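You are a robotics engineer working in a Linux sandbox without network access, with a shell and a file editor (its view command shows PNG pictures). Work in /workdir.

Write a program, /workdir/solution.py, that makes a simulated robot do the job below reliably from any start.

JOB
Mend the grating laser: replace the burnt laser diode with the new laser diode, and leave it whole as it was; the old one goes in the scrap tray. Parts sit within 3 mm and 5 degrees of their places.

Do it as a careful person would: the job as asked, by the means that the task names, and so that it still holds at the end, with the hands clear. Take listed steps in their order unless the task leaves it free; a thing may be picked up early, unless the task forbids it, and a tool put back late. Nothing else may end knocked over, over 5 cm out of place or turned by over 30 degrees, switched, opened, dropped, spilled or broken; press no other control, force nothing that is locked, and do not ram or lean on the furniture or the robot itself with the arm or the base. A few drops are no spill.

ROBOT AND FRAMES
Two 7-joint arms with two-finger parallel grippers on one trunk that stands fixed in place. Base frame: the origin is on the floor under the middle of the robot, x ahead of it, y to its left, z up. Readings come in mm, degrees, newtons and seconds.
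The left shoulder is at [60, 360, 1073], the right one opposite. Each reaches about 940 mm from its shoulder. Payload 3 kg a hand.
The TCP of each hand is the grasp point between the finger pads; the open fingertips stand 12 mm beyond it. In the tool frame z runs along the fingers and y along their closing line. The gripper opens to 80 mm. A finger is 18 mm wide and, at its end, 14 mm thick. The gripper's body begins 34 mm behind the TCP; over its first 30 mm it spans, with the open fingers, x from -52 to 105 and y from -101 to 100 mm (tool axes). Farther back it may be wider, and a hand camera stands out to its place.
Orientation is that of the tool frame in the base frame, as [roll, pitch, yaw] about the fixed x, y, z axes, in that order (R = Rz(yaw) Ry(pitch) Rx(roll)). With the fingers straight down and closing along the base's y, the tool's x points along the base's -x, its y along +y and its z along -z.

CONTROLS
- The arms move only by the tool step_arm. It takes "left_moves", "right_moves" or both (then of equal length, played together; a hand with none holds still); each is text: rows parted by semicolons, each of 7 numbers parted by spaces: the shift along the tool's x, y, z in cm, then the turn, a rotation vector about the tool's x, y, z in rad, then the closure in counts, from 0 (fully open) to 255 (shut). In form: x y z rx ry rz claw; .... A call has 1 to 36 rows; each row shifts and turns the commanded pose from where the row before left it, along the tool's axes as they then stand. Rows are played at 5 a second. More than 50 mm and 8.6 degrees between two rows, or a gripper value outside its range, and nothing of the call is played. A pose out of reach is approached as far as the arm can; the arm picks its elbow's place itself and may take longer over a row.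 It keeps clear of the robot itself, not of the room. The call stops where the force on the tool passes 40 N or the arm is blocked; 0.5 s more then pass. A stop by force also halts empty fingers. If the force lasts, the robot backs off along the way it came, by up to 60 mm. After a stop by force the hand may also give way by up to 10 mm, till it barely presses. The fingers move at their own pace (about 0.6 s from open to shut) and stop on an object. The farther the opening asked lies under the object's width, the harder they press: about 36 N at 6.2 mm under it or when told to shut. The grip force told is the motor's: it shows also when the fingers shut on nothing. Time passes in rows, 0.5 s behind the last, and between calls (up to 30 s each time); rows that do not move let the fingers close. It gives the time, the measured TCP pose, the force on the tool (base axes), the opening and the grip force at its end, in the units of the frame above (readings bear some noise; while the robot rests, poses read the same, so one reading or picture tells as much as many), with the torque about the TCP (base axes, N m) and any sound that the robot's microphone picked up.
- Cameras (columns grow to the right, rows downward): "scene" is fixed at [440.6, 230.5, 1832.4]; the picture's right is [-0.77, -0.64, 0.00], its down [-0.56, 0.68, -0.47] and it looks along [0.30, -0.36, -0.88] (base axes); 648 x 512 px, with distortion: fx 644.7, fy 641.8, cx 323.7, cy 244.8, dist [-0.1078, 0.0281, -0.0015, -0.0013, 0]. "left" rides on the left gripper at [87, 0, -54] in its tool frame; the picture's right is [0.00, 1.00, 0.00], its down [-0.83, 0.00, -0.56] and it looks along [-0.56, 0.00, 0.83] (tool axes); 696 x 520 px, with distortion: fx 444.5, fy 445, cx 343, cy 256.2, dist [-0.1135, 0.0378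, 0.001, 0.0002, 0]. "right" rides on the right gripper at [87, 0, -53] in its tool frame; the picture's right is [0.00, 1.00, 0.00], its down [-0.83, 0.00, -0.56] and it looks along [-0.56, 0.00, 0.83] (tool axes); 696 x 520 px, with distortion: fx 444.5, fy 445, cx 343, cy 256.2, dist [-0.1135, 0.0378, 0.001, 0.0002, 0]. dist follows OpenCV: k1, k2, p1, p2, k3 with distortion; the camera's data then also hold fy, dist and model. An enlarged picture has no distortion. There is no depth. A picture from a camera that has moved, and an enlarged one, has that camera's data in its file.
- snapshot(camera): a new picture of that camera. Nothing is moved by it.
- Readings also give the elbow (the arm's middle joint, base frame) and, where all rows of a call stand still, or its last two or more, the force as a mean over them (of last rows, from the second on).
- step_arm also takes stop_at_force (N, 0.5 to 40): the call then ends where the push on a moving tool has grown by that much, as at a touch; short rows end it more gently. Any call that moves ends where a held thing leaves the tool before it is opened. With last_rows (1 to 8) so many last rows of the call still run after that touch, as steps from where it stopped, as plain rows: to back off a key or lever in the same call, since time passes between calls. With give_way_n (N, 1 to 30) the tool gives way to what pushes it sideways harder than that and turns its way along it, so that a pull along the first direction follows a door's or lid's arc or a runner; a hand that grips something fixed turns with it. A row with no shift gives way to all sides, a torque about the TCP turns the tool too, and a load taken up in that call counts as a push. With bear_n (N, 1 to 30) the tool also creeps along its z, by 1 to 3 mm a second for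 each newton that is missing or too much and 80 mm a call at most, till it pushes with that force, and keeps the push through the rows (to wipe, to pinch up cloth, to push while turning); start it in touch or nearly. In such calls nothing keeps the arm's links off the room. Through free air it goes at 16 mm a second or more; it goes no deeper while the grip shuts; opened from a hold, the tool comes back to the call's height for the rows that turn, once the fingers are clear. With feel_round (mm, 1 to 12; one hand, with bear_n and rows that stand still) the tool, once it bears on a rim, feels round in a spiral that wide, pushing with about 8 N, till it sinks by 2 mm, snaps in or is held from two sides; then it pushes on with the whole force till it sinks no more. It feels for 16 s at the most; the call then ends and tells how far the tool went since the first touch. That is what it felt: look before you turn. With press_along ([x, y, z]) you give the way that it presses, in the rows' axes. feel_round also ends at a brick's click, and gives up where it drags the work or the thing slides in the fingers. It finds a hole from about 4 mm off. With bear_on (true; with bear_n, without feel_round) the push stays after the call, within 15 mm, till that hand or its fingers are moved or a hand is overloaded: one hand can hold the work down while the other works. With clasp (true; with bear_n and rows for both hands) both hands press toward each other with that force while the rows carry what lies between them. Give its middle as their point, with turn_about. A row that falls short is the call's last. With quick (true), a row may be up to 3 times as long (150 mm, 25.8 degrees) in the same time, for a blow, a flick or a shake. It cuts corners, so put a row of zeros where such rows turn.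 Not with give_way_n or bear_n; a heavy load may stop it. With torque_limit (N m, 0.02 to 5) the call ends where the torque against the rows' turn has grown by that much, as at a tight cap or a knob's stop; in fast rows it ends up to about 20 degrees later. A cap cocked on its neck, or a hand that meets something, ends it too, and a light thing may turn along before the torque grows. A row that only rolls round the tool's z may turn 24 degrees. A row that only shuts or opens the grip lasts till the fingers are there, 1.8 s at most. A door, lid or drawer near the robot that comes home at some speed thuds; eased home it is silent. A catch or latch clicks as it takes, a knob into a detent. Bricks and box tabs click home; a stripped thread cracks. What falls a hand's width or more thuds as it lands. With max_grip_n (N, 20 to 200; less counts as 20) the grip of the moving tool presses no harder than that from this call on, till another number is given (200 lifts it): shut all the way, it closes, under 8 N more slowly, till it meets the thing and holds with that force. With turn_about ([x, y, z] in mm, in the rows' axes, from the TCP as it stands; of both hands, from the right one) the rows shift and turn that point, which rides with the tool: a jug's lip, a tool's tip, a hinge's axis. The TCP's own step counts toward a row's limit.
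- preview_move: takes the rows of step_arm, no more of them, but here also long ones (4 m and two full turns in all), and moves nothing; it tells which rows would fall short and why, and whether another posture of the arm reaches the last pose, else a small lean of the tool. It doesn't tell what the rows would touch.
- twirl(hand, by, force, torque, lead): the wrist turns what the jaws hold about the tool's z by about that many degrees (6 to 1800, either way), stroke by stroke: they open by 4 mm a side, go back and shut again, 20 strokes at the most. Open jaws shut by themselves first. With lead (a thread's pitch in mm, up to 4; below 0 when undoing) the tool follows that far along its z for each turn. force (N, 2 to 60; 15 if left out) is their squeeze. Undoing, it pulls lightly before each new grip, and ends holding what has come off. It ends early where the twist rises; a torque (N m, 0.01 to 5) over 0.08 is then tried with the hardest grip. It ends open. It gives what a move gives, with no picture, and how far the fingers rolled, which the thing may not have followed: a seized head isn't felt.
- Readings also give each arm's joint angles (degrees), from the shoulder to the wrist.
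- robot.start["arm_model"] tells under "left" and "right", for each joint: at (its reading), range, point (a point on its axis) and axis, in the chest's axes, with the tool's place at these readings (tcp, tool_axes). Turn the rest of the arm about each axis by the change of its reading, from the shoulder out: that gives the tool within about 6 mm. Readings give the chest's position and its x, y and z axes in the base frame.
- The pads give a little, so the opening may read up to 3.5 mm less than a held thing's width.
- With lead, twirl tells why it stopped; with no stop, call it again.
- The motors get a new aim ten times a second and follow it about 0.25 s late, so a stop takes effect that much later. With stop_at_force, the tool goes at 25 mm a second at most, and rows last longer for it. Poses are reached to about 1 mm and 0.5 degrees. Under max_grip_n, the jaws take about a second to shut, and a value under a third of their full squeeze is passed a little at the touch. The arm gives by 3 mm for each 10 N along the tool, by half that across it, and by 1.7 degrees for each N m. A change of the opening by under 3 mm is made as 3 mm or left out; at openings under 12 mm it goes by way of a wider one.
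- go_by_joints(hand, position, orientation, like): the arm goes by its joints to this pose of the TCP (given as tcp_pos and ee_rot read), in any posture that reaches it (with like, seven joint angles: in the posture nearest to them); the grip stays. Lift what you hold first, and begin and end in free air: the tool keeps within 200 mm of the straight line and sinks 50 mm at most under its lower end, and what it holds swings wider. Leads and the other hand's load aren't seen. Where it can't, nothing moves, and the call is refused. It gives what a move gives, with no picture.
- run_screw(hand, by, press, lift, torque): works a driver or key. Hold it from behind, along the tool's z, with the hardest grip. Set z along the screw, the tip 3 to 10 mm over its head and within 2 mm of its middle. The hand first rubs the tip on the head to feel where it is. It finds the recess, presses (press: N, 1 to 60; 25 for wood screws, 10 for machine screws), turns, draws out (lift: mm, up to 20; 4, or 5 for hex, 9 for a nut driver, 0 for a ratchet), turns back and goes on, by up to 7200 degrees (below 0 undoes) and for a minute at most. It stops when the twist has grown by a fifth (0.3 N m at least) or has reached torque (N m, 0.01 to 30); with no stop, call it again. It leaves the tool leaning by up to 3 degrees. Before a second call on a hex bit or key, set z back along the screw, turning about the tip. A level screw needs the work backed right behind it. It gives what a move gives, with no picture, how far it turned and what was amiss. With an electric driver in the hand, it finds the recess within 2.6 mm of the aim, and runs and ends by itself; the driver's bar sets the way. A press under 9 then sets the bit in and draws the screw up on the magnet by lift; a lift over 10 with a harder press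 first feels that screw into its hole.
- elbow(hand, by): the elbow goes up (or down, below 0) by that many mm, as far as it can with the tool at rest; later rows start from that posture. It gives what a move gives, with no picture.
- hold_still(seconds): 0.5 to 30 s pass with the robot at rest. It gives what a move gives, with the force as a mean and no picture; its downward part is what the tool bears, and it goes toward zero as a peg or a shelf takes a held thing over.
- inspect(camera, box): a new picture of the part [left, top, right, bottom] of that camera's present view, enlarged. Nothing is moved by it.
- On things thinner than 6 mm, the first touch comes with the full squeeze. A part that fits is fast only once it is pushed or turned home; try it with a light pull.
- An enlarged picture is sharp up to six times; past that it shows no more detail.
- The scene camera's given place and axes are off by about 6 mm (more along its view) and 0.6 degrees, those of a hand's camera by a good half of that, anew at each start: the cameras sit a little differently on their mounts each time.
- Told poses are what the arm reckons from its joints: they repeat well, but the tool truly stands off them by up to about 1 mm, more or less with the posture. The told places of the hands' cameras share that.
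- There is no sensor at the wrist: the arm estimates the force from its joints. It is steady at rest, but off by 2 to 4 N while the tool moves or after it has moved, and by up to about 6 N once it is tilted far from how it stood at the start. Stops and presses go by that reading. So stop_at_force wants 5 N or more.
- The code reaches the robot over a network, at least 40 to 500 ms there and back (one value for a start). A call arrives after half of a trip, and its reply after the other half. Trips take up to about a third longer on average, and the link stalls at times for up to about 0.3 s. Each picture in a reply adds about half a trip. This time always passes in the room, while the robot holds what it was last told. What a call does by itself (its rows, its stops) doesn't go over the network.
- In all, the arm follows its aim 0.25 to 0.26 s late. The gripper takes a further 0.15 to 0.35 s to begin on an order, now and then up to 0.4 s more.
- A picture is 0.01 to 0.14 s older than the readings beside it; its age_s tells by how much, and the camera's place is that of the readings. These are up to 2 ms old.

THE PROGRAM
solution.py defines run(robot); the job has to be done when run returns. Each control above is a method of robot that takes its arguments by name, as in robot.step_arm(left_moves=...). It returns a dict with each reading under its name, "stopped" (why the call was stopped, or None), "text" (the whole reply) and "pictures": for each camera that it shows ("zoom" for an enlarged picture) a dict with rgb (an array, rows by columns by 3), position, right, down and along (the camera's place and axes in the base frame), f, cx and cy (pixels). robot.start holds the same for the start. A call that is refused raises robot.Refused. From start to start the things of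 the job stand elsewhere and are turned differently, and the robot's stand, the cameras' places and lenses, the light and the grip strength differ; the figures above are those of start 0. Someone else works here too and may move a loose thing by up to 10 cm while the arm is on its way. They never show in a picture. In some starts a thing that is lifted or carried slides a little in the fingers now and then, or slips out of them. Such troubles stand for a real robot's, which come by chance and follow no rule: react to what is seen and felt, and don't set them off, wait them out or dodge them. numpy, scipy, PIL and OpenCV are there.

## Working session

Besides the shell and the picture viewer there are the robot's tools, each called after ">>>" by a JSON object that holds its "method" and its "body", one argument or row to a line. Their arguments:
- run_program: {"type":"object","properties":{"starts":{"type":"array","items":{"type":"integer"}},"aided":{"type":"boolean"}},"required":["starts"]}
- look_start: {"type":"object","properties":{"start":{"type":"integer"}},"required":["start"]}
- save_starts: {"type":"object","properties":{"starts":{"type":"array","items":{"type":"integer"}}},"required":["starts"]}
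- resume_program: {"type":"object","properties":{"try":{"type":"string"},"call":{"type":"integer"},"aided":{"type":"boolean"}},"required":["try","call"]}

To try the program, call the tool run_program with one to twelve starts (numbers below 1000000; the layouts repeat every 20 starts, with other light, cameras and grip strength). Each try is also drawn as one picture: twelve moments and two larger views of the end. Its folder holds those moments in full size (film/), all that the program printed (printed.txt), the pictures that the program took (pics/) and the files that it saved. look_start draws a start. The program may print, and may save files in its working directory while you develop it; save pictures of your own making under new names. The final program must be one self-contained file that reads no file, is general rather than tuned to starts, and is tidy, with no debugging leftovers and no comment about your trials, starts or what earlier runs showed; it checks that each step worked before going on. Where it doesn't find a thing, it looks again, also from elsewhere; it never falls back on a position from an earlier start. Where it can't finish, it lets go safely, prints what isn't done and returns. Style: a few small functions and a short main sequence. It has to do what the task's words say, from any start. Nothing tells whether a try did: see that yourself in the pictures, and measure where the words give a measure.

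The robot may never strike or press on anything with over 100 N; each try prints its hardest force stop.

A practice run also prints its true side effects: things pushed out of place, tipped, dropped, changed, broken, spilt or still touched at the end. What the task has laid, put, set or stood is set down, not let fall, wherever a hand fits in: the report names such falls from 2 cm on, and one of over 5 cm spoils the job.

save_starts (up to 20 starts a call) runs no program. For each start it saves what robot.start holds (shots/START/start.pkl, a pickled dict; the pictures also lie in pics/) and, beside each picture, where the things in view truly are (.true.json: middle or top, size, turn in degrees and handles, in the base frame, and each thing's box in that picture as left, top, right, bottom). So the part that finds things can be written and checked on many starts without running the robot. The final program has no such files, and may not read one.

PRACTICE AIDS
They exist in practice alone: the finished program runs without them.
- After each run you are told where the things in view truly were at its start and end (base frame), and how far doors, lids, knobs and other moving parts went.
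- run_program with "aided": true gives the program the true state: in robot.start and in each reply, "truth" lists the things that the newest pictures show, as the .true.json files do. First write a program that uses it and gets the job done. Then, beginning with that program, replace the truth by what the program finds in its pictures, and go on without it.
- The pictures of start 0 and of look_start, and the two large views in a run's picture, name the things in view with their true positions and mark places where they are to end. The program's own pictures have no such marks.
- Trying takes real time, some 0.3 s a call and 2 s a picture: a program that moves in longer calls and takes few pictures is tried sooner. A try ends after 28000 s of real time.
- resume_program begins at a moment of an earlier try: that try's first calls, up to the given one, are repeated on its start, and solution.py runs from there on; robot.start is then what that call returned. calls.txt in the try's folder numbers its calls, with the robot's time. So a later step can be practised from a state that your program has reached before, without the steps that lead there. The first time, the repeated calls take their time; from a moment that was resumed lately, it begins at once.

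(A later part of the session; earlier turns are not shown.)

View /tmp/m.png

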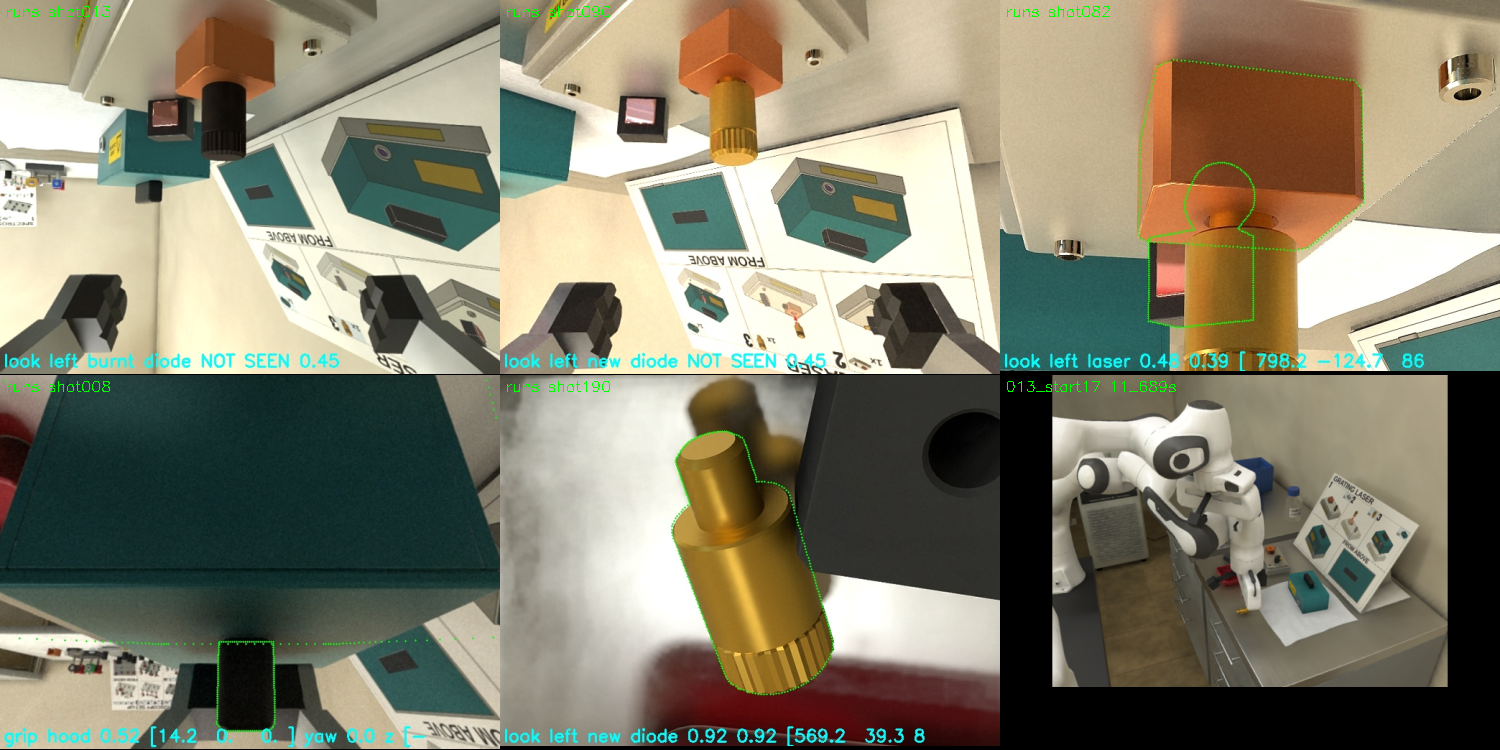

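```bash
cd /workdir; ls; wc -l src/*.py dev/*.py; cat build.sh; cat src/a_vision.py
```

```text
__pycache__
build.sh
dev
pics
runs
shots
solution.py
src
start0
  262 src/a_vision.py
   55 src/b_things.py
  168 src/c_arm.py
  169 src/d_bench.py
  353 src/e_job.py
   92 dev/base.py
   23 dev/colstat.py
   51 dev/debug.py
    3 dev/ed.py
   15 dev/mont.py
   36 dev/offplan.py
   11 dev/showlog.py
   16 dev/util.py
   35 dev/vis.py
 1289 total
#!/bin/bash
cd /workdir
if [ "$1" = final ]; then cat src/[a-e]_*.py | grep -v '#D$' > solution.py
else cat src/[a-e]_*.py dev/debug.py > solution.py; [ -n "$1" ] && cat "$1" >> solution.py; fi
python3 -m py_compile solution.py; wc -l solution.py
"""Mend the grating laser: hood off, burnt diode into the scrap tray, new diode in, hood on.

Lengths are mm and angles degrees. A pose is a 4 x 4 matrix. A station is a hand's pose as
[x, y, z, yaw, lean, tilt]: all angles zero is fingers down with the camera towards the robot,
and a positive lean lowers the camera.
"""
import copy
from itertools import product

import cv2
import numpy as np
from numpy.linalg import inv, norm
from scipy.spatial.transform import Rotation


class Trouble(Exception):
    """A step did not work out."""


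# ---------------------------------------------------------------- geometry

def pose(place=(0, 0, 0), yaw=0, pitch=0, roll=0):
    T = np.eye(4)
    T[:3, :3] = Rotation.from_euler('ZYX', [yaw, pitch, roll], degrees=True).as_matrix()
    T[:3, 3] = place
    return T


def apply(T, points):
    return np.asarray(points, float) @ T[:3, :3].T + T[:3, 3]


def nudge(T, motion):
    """T shifted along, and turned on the spot about, the base's x, y and z."""
    N = pose(T[:3, 3] + motion[:3], *motion[:2:-1])
    N[:3, :3] = N[:3, :3] @ T[:3, :3]
    return N


def turned(T, yaw):
    return nudge(T, np.array([0, 0, 0, 0, 0, yaw]))


def heading(T):
    return np.degrees(np.arctan2(-T[0, 1], T[1, 1]))


def upright(T):
    return T[2, 2] > .9


def level(T):
    """The pose in which a thing comes to rest: upright if it nearly is, else on its side."""
    return pose(T[:3, 3], heading(T)) if upright(T) else pose(T[:3, 3], np.degrees(np.arctan2(T[1, 2], T[0, 2])), 90)


def near(A, B, distance, angle=180):
    return all(np.less_equal(apart(A, B), (distance, angle)))


def apart(A, B):
    """Distance and angle between two poses."""
    return norm(A[:3, 3] - B[:3, 3]), np.degrees(Rotation.from_matrix((inv(A) @ B)[:3, :3]).magnitude())


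def tool(station):
    return pose(station[:3], station[3], -station[4], station[5]) @ np.diag([-1, 1, -1, 1])


def raised(station, by):
    return station + np.array([0, 0, by, 0, 0, 0])


def between(a, b, step=25):
    """Stations from a (left out) to b, a row apart."""
    return np.linspace(a, b, int(max(norm((b - a)[:3]) / step, norm((b - a)[3:]) / 6)) + 2)[1:]


def grid(*axes):
    return np.stack(np.meshgrid(*axes, indexing='ij'), -1).reshape(-1, len(axes)).astype(float)


def prism(x, y, z, cut=0.):
    """Corners of a box whose upright edges are chamfered."""
    inset = np.array([cut, -cut])
    return np.vstack([grid(x + inset, y, z), grid(x, y + inset, z)])


def lathe(*rings):
    """Points of a round body, from (radius, z) pairs."""
    angle = np.arange(32) * np.pi / 16
    return np.vstack([np.stack([r * np.cos(angle), r * np.sin(angle), 0 * angle + z], 1) for r, z in rings])


def shell(boxes, step=5):
    """Points on the faces of boxes, each given as its x, y and z ranges."""
    points = [grid(*[np.linspace(a, b, int((b - a) / step) + 2) for a, b in box]) for box in boxes]
    return np.vstack([p[(p[:, :, None] == box).any((1, 2))] for p, box in zip(points, boxes)])


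def gap(T, boxes, points):
    """Least distance from boxes at pose T to points; negative where a point is inside."""
    local = (points - T[:3, 3]) @ T[:3, :3]
    local = local[((local > boxes[..., 0].min(0) - 25) & (local < boxes[..., 1].max(0) + 25)).all(1), None]
    out = np.maximum(boxes[..., 0] - local, local - boxes[..., 1])
    return (norm(np.maximum(out, 0), axis=2) + np.minimum(out.max(2), 0)).min(initial=25)


def lowest(T, boxes):
    return T[2, 3] + (boxes * T[2, :3, None]).min(2).sum(1).min()


# ---------------------------------------------------------------- pictures

# Ranges of log(red / green), log(blue / green) and log brightness, relative to the bare bench.
COLOURS = {
    'teal': ((-9, -.3), (-.3, .4), (-9, 9)),
    'blue': ((-9, -.15), (.45, 9), (-9, 9)),
    'red': ((.55, 9), (-.15, 9), (-9, 9)),
    'copper': ((.33, 9), (-9, -.2), (-9, 9)),
    'brass': ((.1, .5), (-9, -.35), (-9, 9)),
    'black': ((-.3, .35), (-.4, .4), (-9, -.45)),
}


class Picture:
    """An undistorted picture with its camera."""

    def __init__(self, data, white=None, offset=(0, 0, 0)):
        self.K = np.array([[data['f'], 0, data['cx']], [0, data.get('fy', data['f']), data['cy']], [0, 0, 1]])
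        self.axes = np.array([data['right'], data['down'], data['along']])
        self.place = data['position'] + np.dot(offset, self.axes)
        self.lens = np.array(data.get('dist', [0] * 5), float)
        self.rgb = cv2.undistort(data['rgb'], self.K, self.lens).astype(np.float32)
        self.size = np.array(self.rgb.shape[1::-1])
        log = np.log(cv2.GaussianBlur(self.rgb, (0, 0), .8) + 6)
        self.tone = np.stack([log[..., 0] - log[..., 1], log[..., 2] - log[..., 1], log.mean(2)], -1)
        self.white = np.median(self.tone, (0, 1)) if white is None else white
        self.masks = {}

    def within(self, T):
        """The same picture with its camera told in the frame T."""
        pic = copy.copy(self)
        pic.place, pic.axes = apply(inv(T), self.place), self.axes @ T[:3, :3]
        return pic

    def project(self, points):
        v = (points - self.place) @ self.axes.T @ self.K.T
        return v[..., :2] / np.maximum(v[..., 2:], 1)

    def scale(self, point):
        return self.K[0, 0] / norm(point - self.place)

    def mask(self, colour):
        if colour not in self.masks:
            low, high = np.transpose(COLOURS[colour]) + self.white
            self.masks[colour] = ((self.tone > low) & (self.tone < high)).all(2).astype(np.float32)
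        return self.masks[colour]

    def at(self, image, points, outside=0):
        """The image's values where the points show."""
        uv = np.round(self.project(points)).astype(int)
        seen = np.clip(uv, 0, self.size - 1)
        return np.where((seen == uv).all(-1), image[seen[..., 1], seen[..., 0]], outside)


def sample(image, uv):
    return cv2.remap(image, uv.astype(np.float32), None, cv2.INTER_LINEAR, borderMode=cv2.BORDER_REPLICATE)


def outline(pic, model, T):
    """Yield colour, model points and outward normals along the silhouette of each convex part."""
    pixels = [pic.project(apply(T, points)).astype(np.float32) for _, points in model]
    hulls = [cv2.convexHull(uv, returnPoints=False)[:, 0] for uv in pixels]
    for i, (colour, points) in enumerate(model):
        ring = np.append(hulls[i], hulls[i][0])
        step = np.diff(pixels[i][ring], axis=0)
        length = np.append(0, norm(step, axis=1).cumsum())
        at = np.linspace(0, length[-1], int(np.clip(length[-1] / 3, 8, 200)), endpoint=False) + .1
        edge = np.clip(np.searchsorted(length, at) - 1, 0, len(step) - 1)
        own = np.stack([np.interp(at, length, c) for c in points[ring].T], 1)
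        normal = step[edge][:, ::-1] * [1, -1] / np.maximum(np.diff(length)[edge, None], 1e-6)
        uv = pic.project(apply(T, own))
        keep = ((uv > 4) & (uv < pic.size - 5)).all(1)
        for j, (other, _) in enumerate(model):
            if j != i and other == colour:
                keep &= [cv2.pointPolygonTest(pixels[j][hulls[j]], tuple(q), False) < 0 for q in uv + 3 * normal]
        if keep.any():
            yield colour, own[keep], normal[keep]


def match(pic, model, T, reach):
    """Seek each outline point's edge within `reach` pixels. Give rows of model point, pixel and
    normal, and the number of points tried."""
    rows, count = [np.zeros((0, 7))], 0
    offsets = np.arange(-reach - 4, reach + 5)
    for colour, own, normal in outline(pic, model, T):
        lines = pic.project(apply(T, own))[:, None] + offsets[:, None] * normal[:, None]
        rgb, mask = sample(pic.rgb, lines), sample(pic.mask(colour), lines)
        slope = norm(rgb[:, 2:] - rgb[:, :-2], axis=2)
        inner, outer = mask[:, 1:-7] + mask[:, 2:-6], mask[:, 7:-1] + mask[:, 8:]
        sharp = slope[:, 3:-3] > 6 + .1 * rgb[:, 4:-4].mean(2)
        worth = np.where(inner - outer > .8, 1, .2 * sharp * (inner > 1))
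        score = worth * slope[:, 3:-3] / (1 + np.abs(offsets[4:-4]) / reach)
        best = score.argmax(1)
        weight = np.take_along_axis(slope, best[:, None] + np.arange(1, 6), 1) ** 2 + 1e-6
        pixel = lines[np.arange(len(own)), best + 4] + normal * (weight @ np.arange(-2, 3) / weight.sum(1))[:, None]
        rows.append(np.hstack([own, pixel, normal])[score.max(1) > 0])
        count += len(own)
    return np.vstack(rows), count


def fit(pic, model, seed, play, reach=5.):
    """Fit a model's outline to the picture; `play` is the seed's doubt along and about x, y and z.
    Give the share of the outline that lies on edges, and the pose."""
    def misses(q):
        uv = pic.project(apply(nudge(seed, q * play), rows[:, :3]))
        return ((uv - rows[:, 3:5]) * rows[:, 5:]).sum(1) / scale

    scale, q = pic.scale(seed[:3, 3]), np.zeros(6)
    for mm in np.geomspace(reach, .4, 8):
        rows, count = match(pic, model, nudge(seed, q * play), int(mm * scale + 3))
        if len(rows) < 12:
            return 0, seed
        for _ in range(2):
            miss = misses(q)
            slope = np.array([misses(q + d) - miss for d in 1e-3 * np.eye(6)]) / 1e-3
            weight = (.04 + .3 / scale) ** -2 / len(rows) / (1 + (miss / (mm / 3 + .5 / scale)) ** 2) ** 2
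            q = q - np.linalg.solve(slope * weight @ slope.T + np.eye(6), slope * weight @ miss + q)
    return np.sum(np.abs(misses(q)) < .25 + 1 / scale) / max(count, 40), nudge(seed, q * play)


def fits(pic, model, seeds, play, reach):
    """The fits from several seeds, the best first."""
    return sorted((fit(pic, model, seed, play, reach) for seed in seeds), key=lambda f: -f[0])


def likeness(pic, model, T, shifts):
    """For each shift of T, how well the model's colours fill its outline and stop at it."""
    score = 0
    for colour, points in model:
        centre, spokes = points.mean(0), points[::1 + len(points) // 20] - points.mean(0)
        for size, weight in ((.5, .5), (.85, 1), (1.3, -1)):
            score += weight * pic.at(pic.mask(colour), apply(T, centre + size * spokes) + shifts[:, None]).mean(1)
    return score


def guesses(pic, model, rest, count=3):
    """The likeliest poses of a model that is at rest like `rest`, but anywhere and turned anyhow."""
    colour, points = model[0]
    step, middle = np.ptp(points, axis=0).min() / 8, apply(rest, points.mean(0))
    cells = grid(np.arange(400, 1050, step), np.arange(-650, 650, step), middle[2:])
    cells = cells[pic.at(cv2.blur(pic.mask(colour), (5, 5)), cells) > .5]
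    cells = cells[::1 + len(cells) // 3000]
    starts = [pose(yaw=yaw) @ pose(-middle) @ rest for yaw in range(0, 360, 12)]
    scores = np.array([likeness(pic, model, T, cells) for T in starts])
    for _ in range(count):
        if scores.max(initial=0) < .5:
            return
        turn, cell = np.unravel_index(scores.argmax(), scores.shape)
        yield from (turned(pose(cells[cell]) @ starts[turn], yaw) for yaw in (0, -18, 18))
        scores[:, norm(cells - cells[cell], axis=1) < 6 * step] = 0
```

```bash
cd /workdir; cat src/b_things.py src/c_arm.py
```

```text
# ---------------------------------------------------------------- things

class Thing:
    """`model` is its coloured convex parts, `boxes` its bulk, `rests` the poses in which it may lie
    relative to the bench top, and `play` the doubt of such a pose."""

    def __init__(self, name, model, boxes, rests=(np.eye(4),), play=(8, 8, 2, 0, 0, 10)):
        self.name, self.model, self.rests, self.play = name, model, rests, np.array(play)
        self.boxes = np.array(boxes, float)
        self.points = shell(self.boxes)
        self.pose = None

    def bulk(self):
        return apply(self.pose, self.points)


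PLATE = 30  # heights above the bench
LEDGE = 24
TRAY_FLOOR = 4
COVER = pose((0, 0, LEDGE))  # the closed hood in the laser's frame
SOCKET = pose((-30, 0, 58.7))  # a seated diode in the laser's frame
LYING = pose((0, 0, 8), 0, 90)  # a diode on the bench, its pin towards -x


def make_diode(name, colour):
    body, pin = lathe((8, -12.5), (8, 11.1), (7, 12.4)), lathe((4.5, -12.5), (4.5, -21.6), (3.5, -22.6))
    return Thing(name, [('brass', pin), (colour, body)], [[(-8, 8), (-8, 8), (-22.5, 12.5)]],
                 [pose((0, 0, z)) @ LYING for z in (0, PLATE)], (5, 5, 2, 0, 0, 10))


def make_hood():
    handle = np.vstack([prism((-25.5, 25.5), (-6.8, 6.8), (57, 75.5), 1.5), prism((-24, 24), (-5.3, 5.3), (77,))])
    return Thing('hood', [('teal', prism((-63.6, 63.6), (-39.6, 39.6), (0, 56.8), .4)), ('black', handle)],
                 [[(-64, 64), (-40, 40), (0, 57)], [(-26, 26), (-7, 7), (57, 77)]],
                 [pose((0, 0, z)) for z in (0, LEDGE)], (8, 8, 5, 1, 1, 10))


def make_laser():
    barrel = lathe((5.4, -16), (5.4, -9))[:, ::-1] + (0, 0, 37.2)
    mount = apply(pose((35.7, 5.2, 0), 45), prism((-5.9, 5.9), (-10.9, 10.9), (30, 50)))
    return Thing('laser', [('copper', prism((-44, -16), (-14, 14), (30, 46), 2)), ('black', barrel), ('black', mount)],
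                 [[(-66, 66), (-42, 42), (0, 24)], [(-60, 60), (-36, 36), (24, 30)], [(-44, -16), (-14, 14), (30, 46)],
                  [(-16, -9), (-6, 6), (30, 43)], [(23, 52), (-7, 20), (30, 50)]])


def make_tray():
    return Thing('scrap tray', [('red', prism((-45, 45), (-35, 35), (1, 21), 5))],
                 [[(x - 2, x + 2), (-35, 35), (0, 22)] for x in (-43, 43)] +
                 [[(-45, 45), (y - 2, y + 2), (0, 22)] for y in (-33, 33)])


def make_holder():
    return Thing('diode holder', [('black', prism((-19, 19), (-36, 36), (0, 18), 2))], [[(-19, 19), (-36, 36), (0, 18)]])


# ---------------------------------------------------------------- arms

PAD = np.array([(10.4, -1.5, 8.6), (10.4, 9.2, 8.6), (10.4, 9.3, -5.4), (-7, -.15, -6.5), (-7, 8.2, -6.5),
                (-4.3, -1.2, 7), (-.3, -1.6, 8.6)])  # a finger pad's outline, y from its gripping face
HAND = np.array([[(-21, 21), (-102, 102), (-105, -34)], [(-26, 26), (-85, 85), (-105, -50)], [(-32, 32), (-55, 55), (-105, -50)],
                 [(-53, -19), (-17, 17), (-82, -44)], [(73, 97), (-14, 14), (-82, -48)],
                 [(25, 110), (-14, 14), (-100, -63)], [(-52, 46), (-82, 82), (-147, -105)],
                 [(-48, 48), (-48, 48), (-260, -147)]], float)
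REACH = 716  # from the shoulder to the wrist


def fingers(opening):
    return np.array([[(-9, 9), sorted((s * opening / 2, s * (opening / 2 + thick))), z]
                     for s in (-1, 1) for thick, z in ((15, (-6, 12)), (21, (-18, -6)), (27, (-34, -18)))], float)


def hand_points(T, opening):
    return apply(T, np.vstack([shell(HAND, 10), shell(fingers(opening))]))


def on_tips(station, opening):
    """The tool's pose when the fingertips, not the TCP, are at the station's height."""
    return tool(raised(station, station[2] - lowest(tool(station), fingers(opening))))


class Arm:
    def __init__(self, robot, side):
        self.robot, self.side, self.sign = robot, side, 1 if side == 'left' else -1
        self.shoulder = np.add(robot.start['chest position'], robot.start['arm_model'][side]['point'][0])
        self.load = self.grip = self.white = None  # grip: the load's pose in the tool frame
        self.opening, self.offset = 80, np.zeros(3)
        self.read(robot.start)

    def read(self, reply):
        self.T = pose(reply[self.side + '_tcp_pos'], *reply[self.side + '_ee_rot'][::-1])
        self.station, self.width = self.station_of(self.T), reply[self.side + '_grip_width']

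    def station_of(self, T):
        yaw, pitch, tilt = Rotation.from_matrix(T[:3, :3] * [-1, 1, -1]).as_euler('ZYX', degrees=True)
        middle = -72 * self.sign  # of the wrist's range
        return np.array([*T[:3, 3], (yaw - middle + 180) % 360 - 180 + middle, -pitch, tilt])

    def wrist(self, T):
        towards = apply(inv(T), self.shoulder)[:2]
        return apply(T, [*(88 * towards / norm(towards)), -207])

    def slack(self, station):
        """How far the station lies inside the arm's reach and its wrist's range."""
        span = max(norm(self.wrist(tool(raised(station, z))) - self.shoulder) for z in (0, 50))
        out = station[:2] - self.shoulder[:2]
        twist = self.sign * (np.degrees(np.arctan2(out[1], out[0])) - station[3])
        outwards = station[4] * np.cos(np.radians(twist))
        return min(REACH - span, span - 360 - 2 * outwards, 2 * (twist + 100), 2 * (200 - twist))

    def within_reach(self, station):
        while norm(self.wrist(tool(station)) - self.shoulder) > REACH:
            station = station + np.append(self.shoulder - station[:3], [0, 0, 0]) * [.01, .01, 0, 0, 0, 0]
        return station

    def rows(self, stations):
        poses = [self.T] + [tool(s) for s in stations]
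        steps = [inv(a) @ b for a, b in zip(poses, poses[1:])]
        return [[*(d[:3, 3] / 10), *Rotation.from_matrix(d[:3, :3]).as_rotvec()] for d in steps]

    def moves(self, rows):
        claw = round(255 * (1 - self.opening / 80))
        return {self.side + '_moves': '; '.join(' '.join(f'{v:.5f}' for v in row) + f' {claw}' for row in rows)}

    def can_follow(self, path):
        rows = self.rows(path[::-1 - len(path) // 36][::-1])
        return 'every row is in reach' in self.robot.preview_move(**self.moves(rows))['text']

    def play(self, rows, **options):
        for i in range(0, len(rows), 36):
            reply = self.robot.step_arm(**self.moves(rows[i:i + 36]), **options)
            self.read(reply)
            if self.load and self.width < 9:
                raise Trouble(f'the {self.unload().name} left the fingers')
            if reply['stopped']:
                break
        return reply

    def follow(self, path, step=25, **options):
        legs = [between(a, b, step) for a, b in zip([self.station, *path], path)]
        return self.play(self.rows(np.vstack(legs)), **options)

    def move(self, *path, step=25):
        """Go through free air, and settle on the last station."""
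        for _ in range(3):
            stopped = self.follow([*path, path[-1], path[-1]], step)['stopped']
            if stopped or near(self.T, tool(path[-1]), 2.5, 1.5):
                break
            path = path[-1:]
        if stopped or not near(self.T, tool(path[-1]), 5, 3):
            raise Trouble(f'the {self.side} hand did not get through: {stopped or "out of reach"}')

    def lift(self, by, step=10):
        self.move(self.within_reach(raised(self.station, by)), step=step)

    def press(self, force, **options):
        return self.play([[0] * 6] * 8, bear_n=force, press_along=list(-self.T[2, :3]), **options)

    def touch(self, station, force=7):
        """Go slowly to the station or until something is met; give the height above the station."""
        self.follow([station], 2.5, stop_at_force=force)
        return self.station[2] - station[2]

    def set_opening(self, opening):
        self.opening = opening
        self.play([[0] * 6])

    def unload(self):
        thing, self.load = self.load, None
        thing.pose = self.T @ self.grip
        return thing

    def release(self):
        """Open a little and rise clear."""
        if self.load:
            self.unload()
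        self.set_opening(min(self.width + 9, 80))
        self.lift(45)

    def picture(self):
        return Picture(self.robot.snapshot(camera=self.side)['pictures'][self.side], self.white, self.offset)

    def enlarged(self, pic, points):
        """A picture enlarged to the points, or pic itself where they already fill it."""
        uv = pic.project(points)
        half = max(58, .6 * np.ptp(uv[:, 0]) + 10, .8 * np.ptp(uv[:, 1]) + 14) * np.array([1, .75])
        if half[0] > 270:
            return pic
        middle = (uv.min(0) + uv.max(0)) / 2
        middle -= (middle - pic.K[:2, 2]) * -pic.lens[0] * (norm(middle - pic.K[:2, 2]) / pic.K[0, 0]) ** 2
        middle = np.clip(middle, half, pic.size - half)
        box = [int(v) for v in (*(middle - half), *(middle + half))]
        close = Picture(self.robot.inspect(camera=self.side, box=box)['pictures']['zoom'], pic.white, self.offset)
        points = grid(range(20, close.size[0], 20), range(20, close.size[1], 20), [1]) @ inv(close.K).T @ close.axes
        points = close.place + 100 * points
        gain = np.median(close.at(close.tone[..., 2], points) - pic.at(pic.tone[..., 2], points))
        close.white = pic.white + (0, 0, gain)
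        return close

    def calibrate(self):
        """Learn the bench's colour, and the camera's true place from where it shows the open pads."""
        self.white, self.offset = None, np.zeros(3)
        pic = self.picture()
        self.white, pic = pic.white, pic.within(self.T)
        model = [('black', (PAD + (0, self.width / 2, 0)) * (1, s, 1)) for s in (-1, 1)]
        shifts = grid(*[np.arange(-12, 13, 1.5)] * 3)
        seeds = [pose(shifts[likeness(pic, model, np.eye(4), shifts).argmax()]), *map(pose, grid(*[(-3, 0, 3)] * 3))]
        share, T = fits(pic, model, seeds, np.array([5, 5, 5, 0, 0, 0]), 3)[0]
        note('pads', self.side, f'{share:.2f}', -T[:3, 3]) #D
        if share > .6:
            self.offset = pic.axes @ -T[:3, 3]
        return share > .6

    def measure_grip(self):
        """See how the load sits between the pads, in which it can slide and swivel."""
        close = self.enlarged(self.picture(), apply(self.T @ self.grip, self.load.points))
        seeds = [pose((x, 0, z), 0, swivel) @ self.grip for x, z, swivel in ((0, 0, 0), *grid((-4, 4), (0, 6), (-8, 8)))]
        share, grip = fits(close.within(self.T), self.load.model, seeds, np.array([3, 1, 3, 1, 4, 1]), 4)[0]
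        note('grip', self.load.name, f'{share:.2f}', show(inv(self.grip) @ grip), shot=(close, self.load, self.T @ grip)) #D
        if share < .3:
            raise Trouble(f'the {self.load.name} is not seen in the hand')
        self.grip = grip
```

```bash
cd /workdir; cat src/d_bench.py
```

```text
# ---------------------------------------------------------------- the bench: looking and planning

class Bench:
    """What is known of the work, and the two arms."""

    def __init__(self, robot):
        self.arms = [Arm(robot, 'right'), Arm(robot, 'left')]
        self.hood, self.laser, self.tray, self.holder = make_hood(), make_laser(), make_tray(), make_holder()
        self.burnt, self.new = make_diode('burnt diode', 'black'), make_diode('new diode', 'brass')
        self.things = [self.hood, self.laser, self.tray, self.holder, self.burnt, self.new]
        self.centre = np.array([700., 0, 870])  # where to look first; corrected once the hood is seen
        self.views, self.clutter = [], np.zeros((0, 3))
        self.seat = None  # where the hand found the hood, relative to the laser as the watcher sees it
        self.watcher = None
        self.tried = []

    @property
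    def height(self):
        return self.centre[2]

    def other(self, arm):
        return self.arms[arm is self.arms[0]]

    def known(self, *skip):
        return [thing for thing in self.things if thing.pose is not None and thing not in skip]

    def lookout(self, arm, overhead=False):
        offset = (-90, 60 * arm.sign, 260, -15 * arm.sign, 0) if overhead else (-210, 230 * arm.sign, 330, -42 * arm.sign, 8)
        return arm.within_reach(np.array([*(self.centre + offset[:3]), *offset[3:], 0]))

    def park(self, *arms):
        for arm in arms or sorted(self.arms, key=lambda a: -a.station[2]):
            if not near(arm.T, tool(self.lookout(arm)), 6, 3):
                self.travel(arm, self.lookout(arm), 80)

    def look(self, arm, thing, pic=None):
        """Find the thing with this arm's camera from where it is; where it was last is tried first."""
        pic = pic or arm.picture()
        reach = max(4, np.ptp(thing.points) / 12)

        def confirmed(seeds, least):
            seen = []
            for share, T in fits(pic, thing.model, seeds, thing.play, reach):
                if share > .25 and len(seen) < 3 and not any(near(T, S, 3, 20) for S in seen):
                    seen.append(T)
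                    close = arm.enlarged(pic, apply(T, np.vstack([points for _, points in thing.model])))
                    rough_share = share #D
                    share, T = fit(close, thing.model, T, thing.play, 3)
                    note('look', arm.side, thing.name, f'{rough_share:.2f} {share:.2f}', show(T), shot=(close, thing, T)) #D
                    if share > least:
                        if thing is self.hood and thing.pose is not None and not near(T, thing.pose, np.inf, 90):
                            T = T @ pose(yaw=180)
                        thing.pose = T
                        return True
            note('look', arm.side, thing.name, 'NOT SEEN', least, shot=(pic, thing, None)) #D
            return False

        anywhere = (T for rest in thing.rests for T in guesses(pic, thing.model, pose((0, 0, self.height)) @ rest))
        return thing.pose is not None and confirmed([level(thing.pose)], .45) or confirmed(anywhere, .52)

    def look_round(self, arm, thing):
        """Look at the thing and, in the same picture, at its neighbours."""
        pic = arm.picture()
        found = self.look(arm, thing, pic)
        for other in (self.holder, self.tray):
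            if found and thing in (self.new, self.burnt) and (other.pose is None or near(other.pose, thing.pose, 80)):
                self.look(arm, other, pic)
        return found

    def search(self, thing, arms=None):
        """Find the thing from the lookouts, else from overhead; give the arm that saw it."""
        for overhead, arm in product((False, True), arms or self.arms):
            self.park()
            if overhead:
                self.travel(arm, self.lookout(arm, True), 80)
            if self.look(arm, thing):
                return arm
        raise Trouble(f'the {thing.name} is nowhere to be seen')

    def backdrop(self):
        """Keep-out slope behind the work, where the leaflet leans."""
        foot = 15 + max([self.centre[0] + 100] + [thing.bulk()[:, 0].max() for thing in self.known(self.hood)])
        y, z = grid(np.arange(-500, 500, 12), np.arange(0, 270, 12)).T
        return np.stack([foot + .7 * z, self.centre[1] + y, self.height + z], 1)

    def obstacles(self, arm, *skip):
        """Points of everything that this arm's hand must keep clear of."""
        other = self.other(arm)
        return np.vstack([self.clutter, self.backdrop(), hand_points(other.T, other.width)] +
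                         [thing.bulk() for thing in self.known(arm.load, *skip)])

    def room(self, arm, station, opening, points, load=None, grip=None):
        """Least clearance of the hand and its load at a station. The fingers get by with less."""
        T, tips = tool(station), fingers(opening)
        rooms = [gap(T, HAND, points), lowest(T, HAND) - self.height,
                 2 * gap(T, tips, points[points[:, 2] > lowest(T, tips)]) + 1,
                 norm(points - arm.wrist(T), axis=1).min() - 60, arm.wrist(T)[2] - 60 - self.height]
        if load:
            rooms.append(gap(T @ grip, load.boxes, points[points[:, 2] > lowest(T @ grip, load.boxes)]) + 3)
        return min(rooms)

    def best(self, arm, places, grip, opening, points, load=None):
        """Of places, given as (pose, cost), the easiest for a thing in this grip: (ease, station, pose).
        Ease is the clearance, up to 14 mm, less the cost; a place without clearance never wins."""
        found = (-99, None, None)
        for T, cost in places:
            station = arm.station_of(T @ inv(grip))
            cost += norm((station - arm.station)[:4]) / 300
            room = min(arm.slack(station) / 2, 14)
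            if room > 0 and room - cost > found[0] and abs(station[5]) < 20:
                seated = near(T, self.laser.pose, 70)
                room = min(room, self.room(arm, station, opening, points, None if seated else load, grip))
                if room > 0 and room - cost > found[0]:
                    found = room - cost, station, T
        return found

    def plan(self, thing, grips, goals, least, helper=None):
        """The easiest way (arm, grip, opening, station) to take a thing so that it can be put on one
        of the goals, or None. Grips are (pose, opening, cost); `helper` is an arm and its station to be."""
        takes = []
        for arm in [self.other(helper[0])] if helper else self.arms:
            points = self.obstacles(arm, thing)
            if helper:
                points = np.vstack([points, hand_points(tool(helper[1]), 0)])
            for grip, opening, cost in grips:
                ease, station, _ = self.best(arm, facings(thing, opening), grip, opening, points)
                if ease > least:
                    cost += 4 * sum(a is arm and norm(s - station) < 12 for a, s in self.tried)
                    takes.append((ease - cost, cost, arm, grip, opening, station))
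        top, way = -99, None
        for ease, cost, arm, grip, opening, station in sorted(takes, key=lambda t: -t[0]):
            if ease > top:
                later = self.best(arm, goals, grip, opening, self.obstacles(arm, thing), thing)[0]
                ease = min(ease, later - cost)
                if later > least and ease > top and arm.can_follow(self.route(arm, raised(station, 50), 80) + [station]):
                    top, way = ease, (arm, grip, opening, station)
        if way: note('way', thing.name, way[0].side, f'{top:.1f}', way[3], way[2], len(takes)) #D
        return way

    def route(self, arm, goal, opening):
        """The lowest clear way to a station: up, across and down."""
        points = self.obstacles(arm)
        for rise in range(0, 241, 15):
            top = min(arm.station[2], goal[2]) + rise
            ends = [raised(s, max(top - s[2], 0)) for s in (arm.station, goal)]
            path = [arm.within_reach(s) for s in (ends[0], *between(*ends))]
            if all(lowest(tool(s), fingers(opening)) > self.height + 15 and
                   self.room(arm, s, opening, points, arm.load, arm.grip) > 14 and
                   (not arm.load or lowest(tool(s) @ arm.grip, arm.load.boxes) > self.height + 15) for s in path):
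                break
        return path + [goal]

    def travel(self, arm, goal, opening=None):
        path = self.route(arm, goal, opening or arm.width)
        if opening not in (None, arm.opening):
            arm.move(path[0])
            arm.opening = opening
        arm.move(*path)

    def roughness(self, T, radius):
        """How far from bare the bench looks round T, in the view that shows it best."""
        points = apply(T, grid(*[np.linspace(-r, r, 25) for r in radius], [0]))
        return min(pic.at(edges, points, 9).max() for pic, edges in self.views)

    def bare_spots(self, xs, ys, radius, count):
        spots = [pose((x, y, self.height)) for x, y in grid(xs, ys)]
        return sorted(((T, 40 * self.roughness(T, radius)) for T in spots), key=lambda s: s[1])[:count]
```

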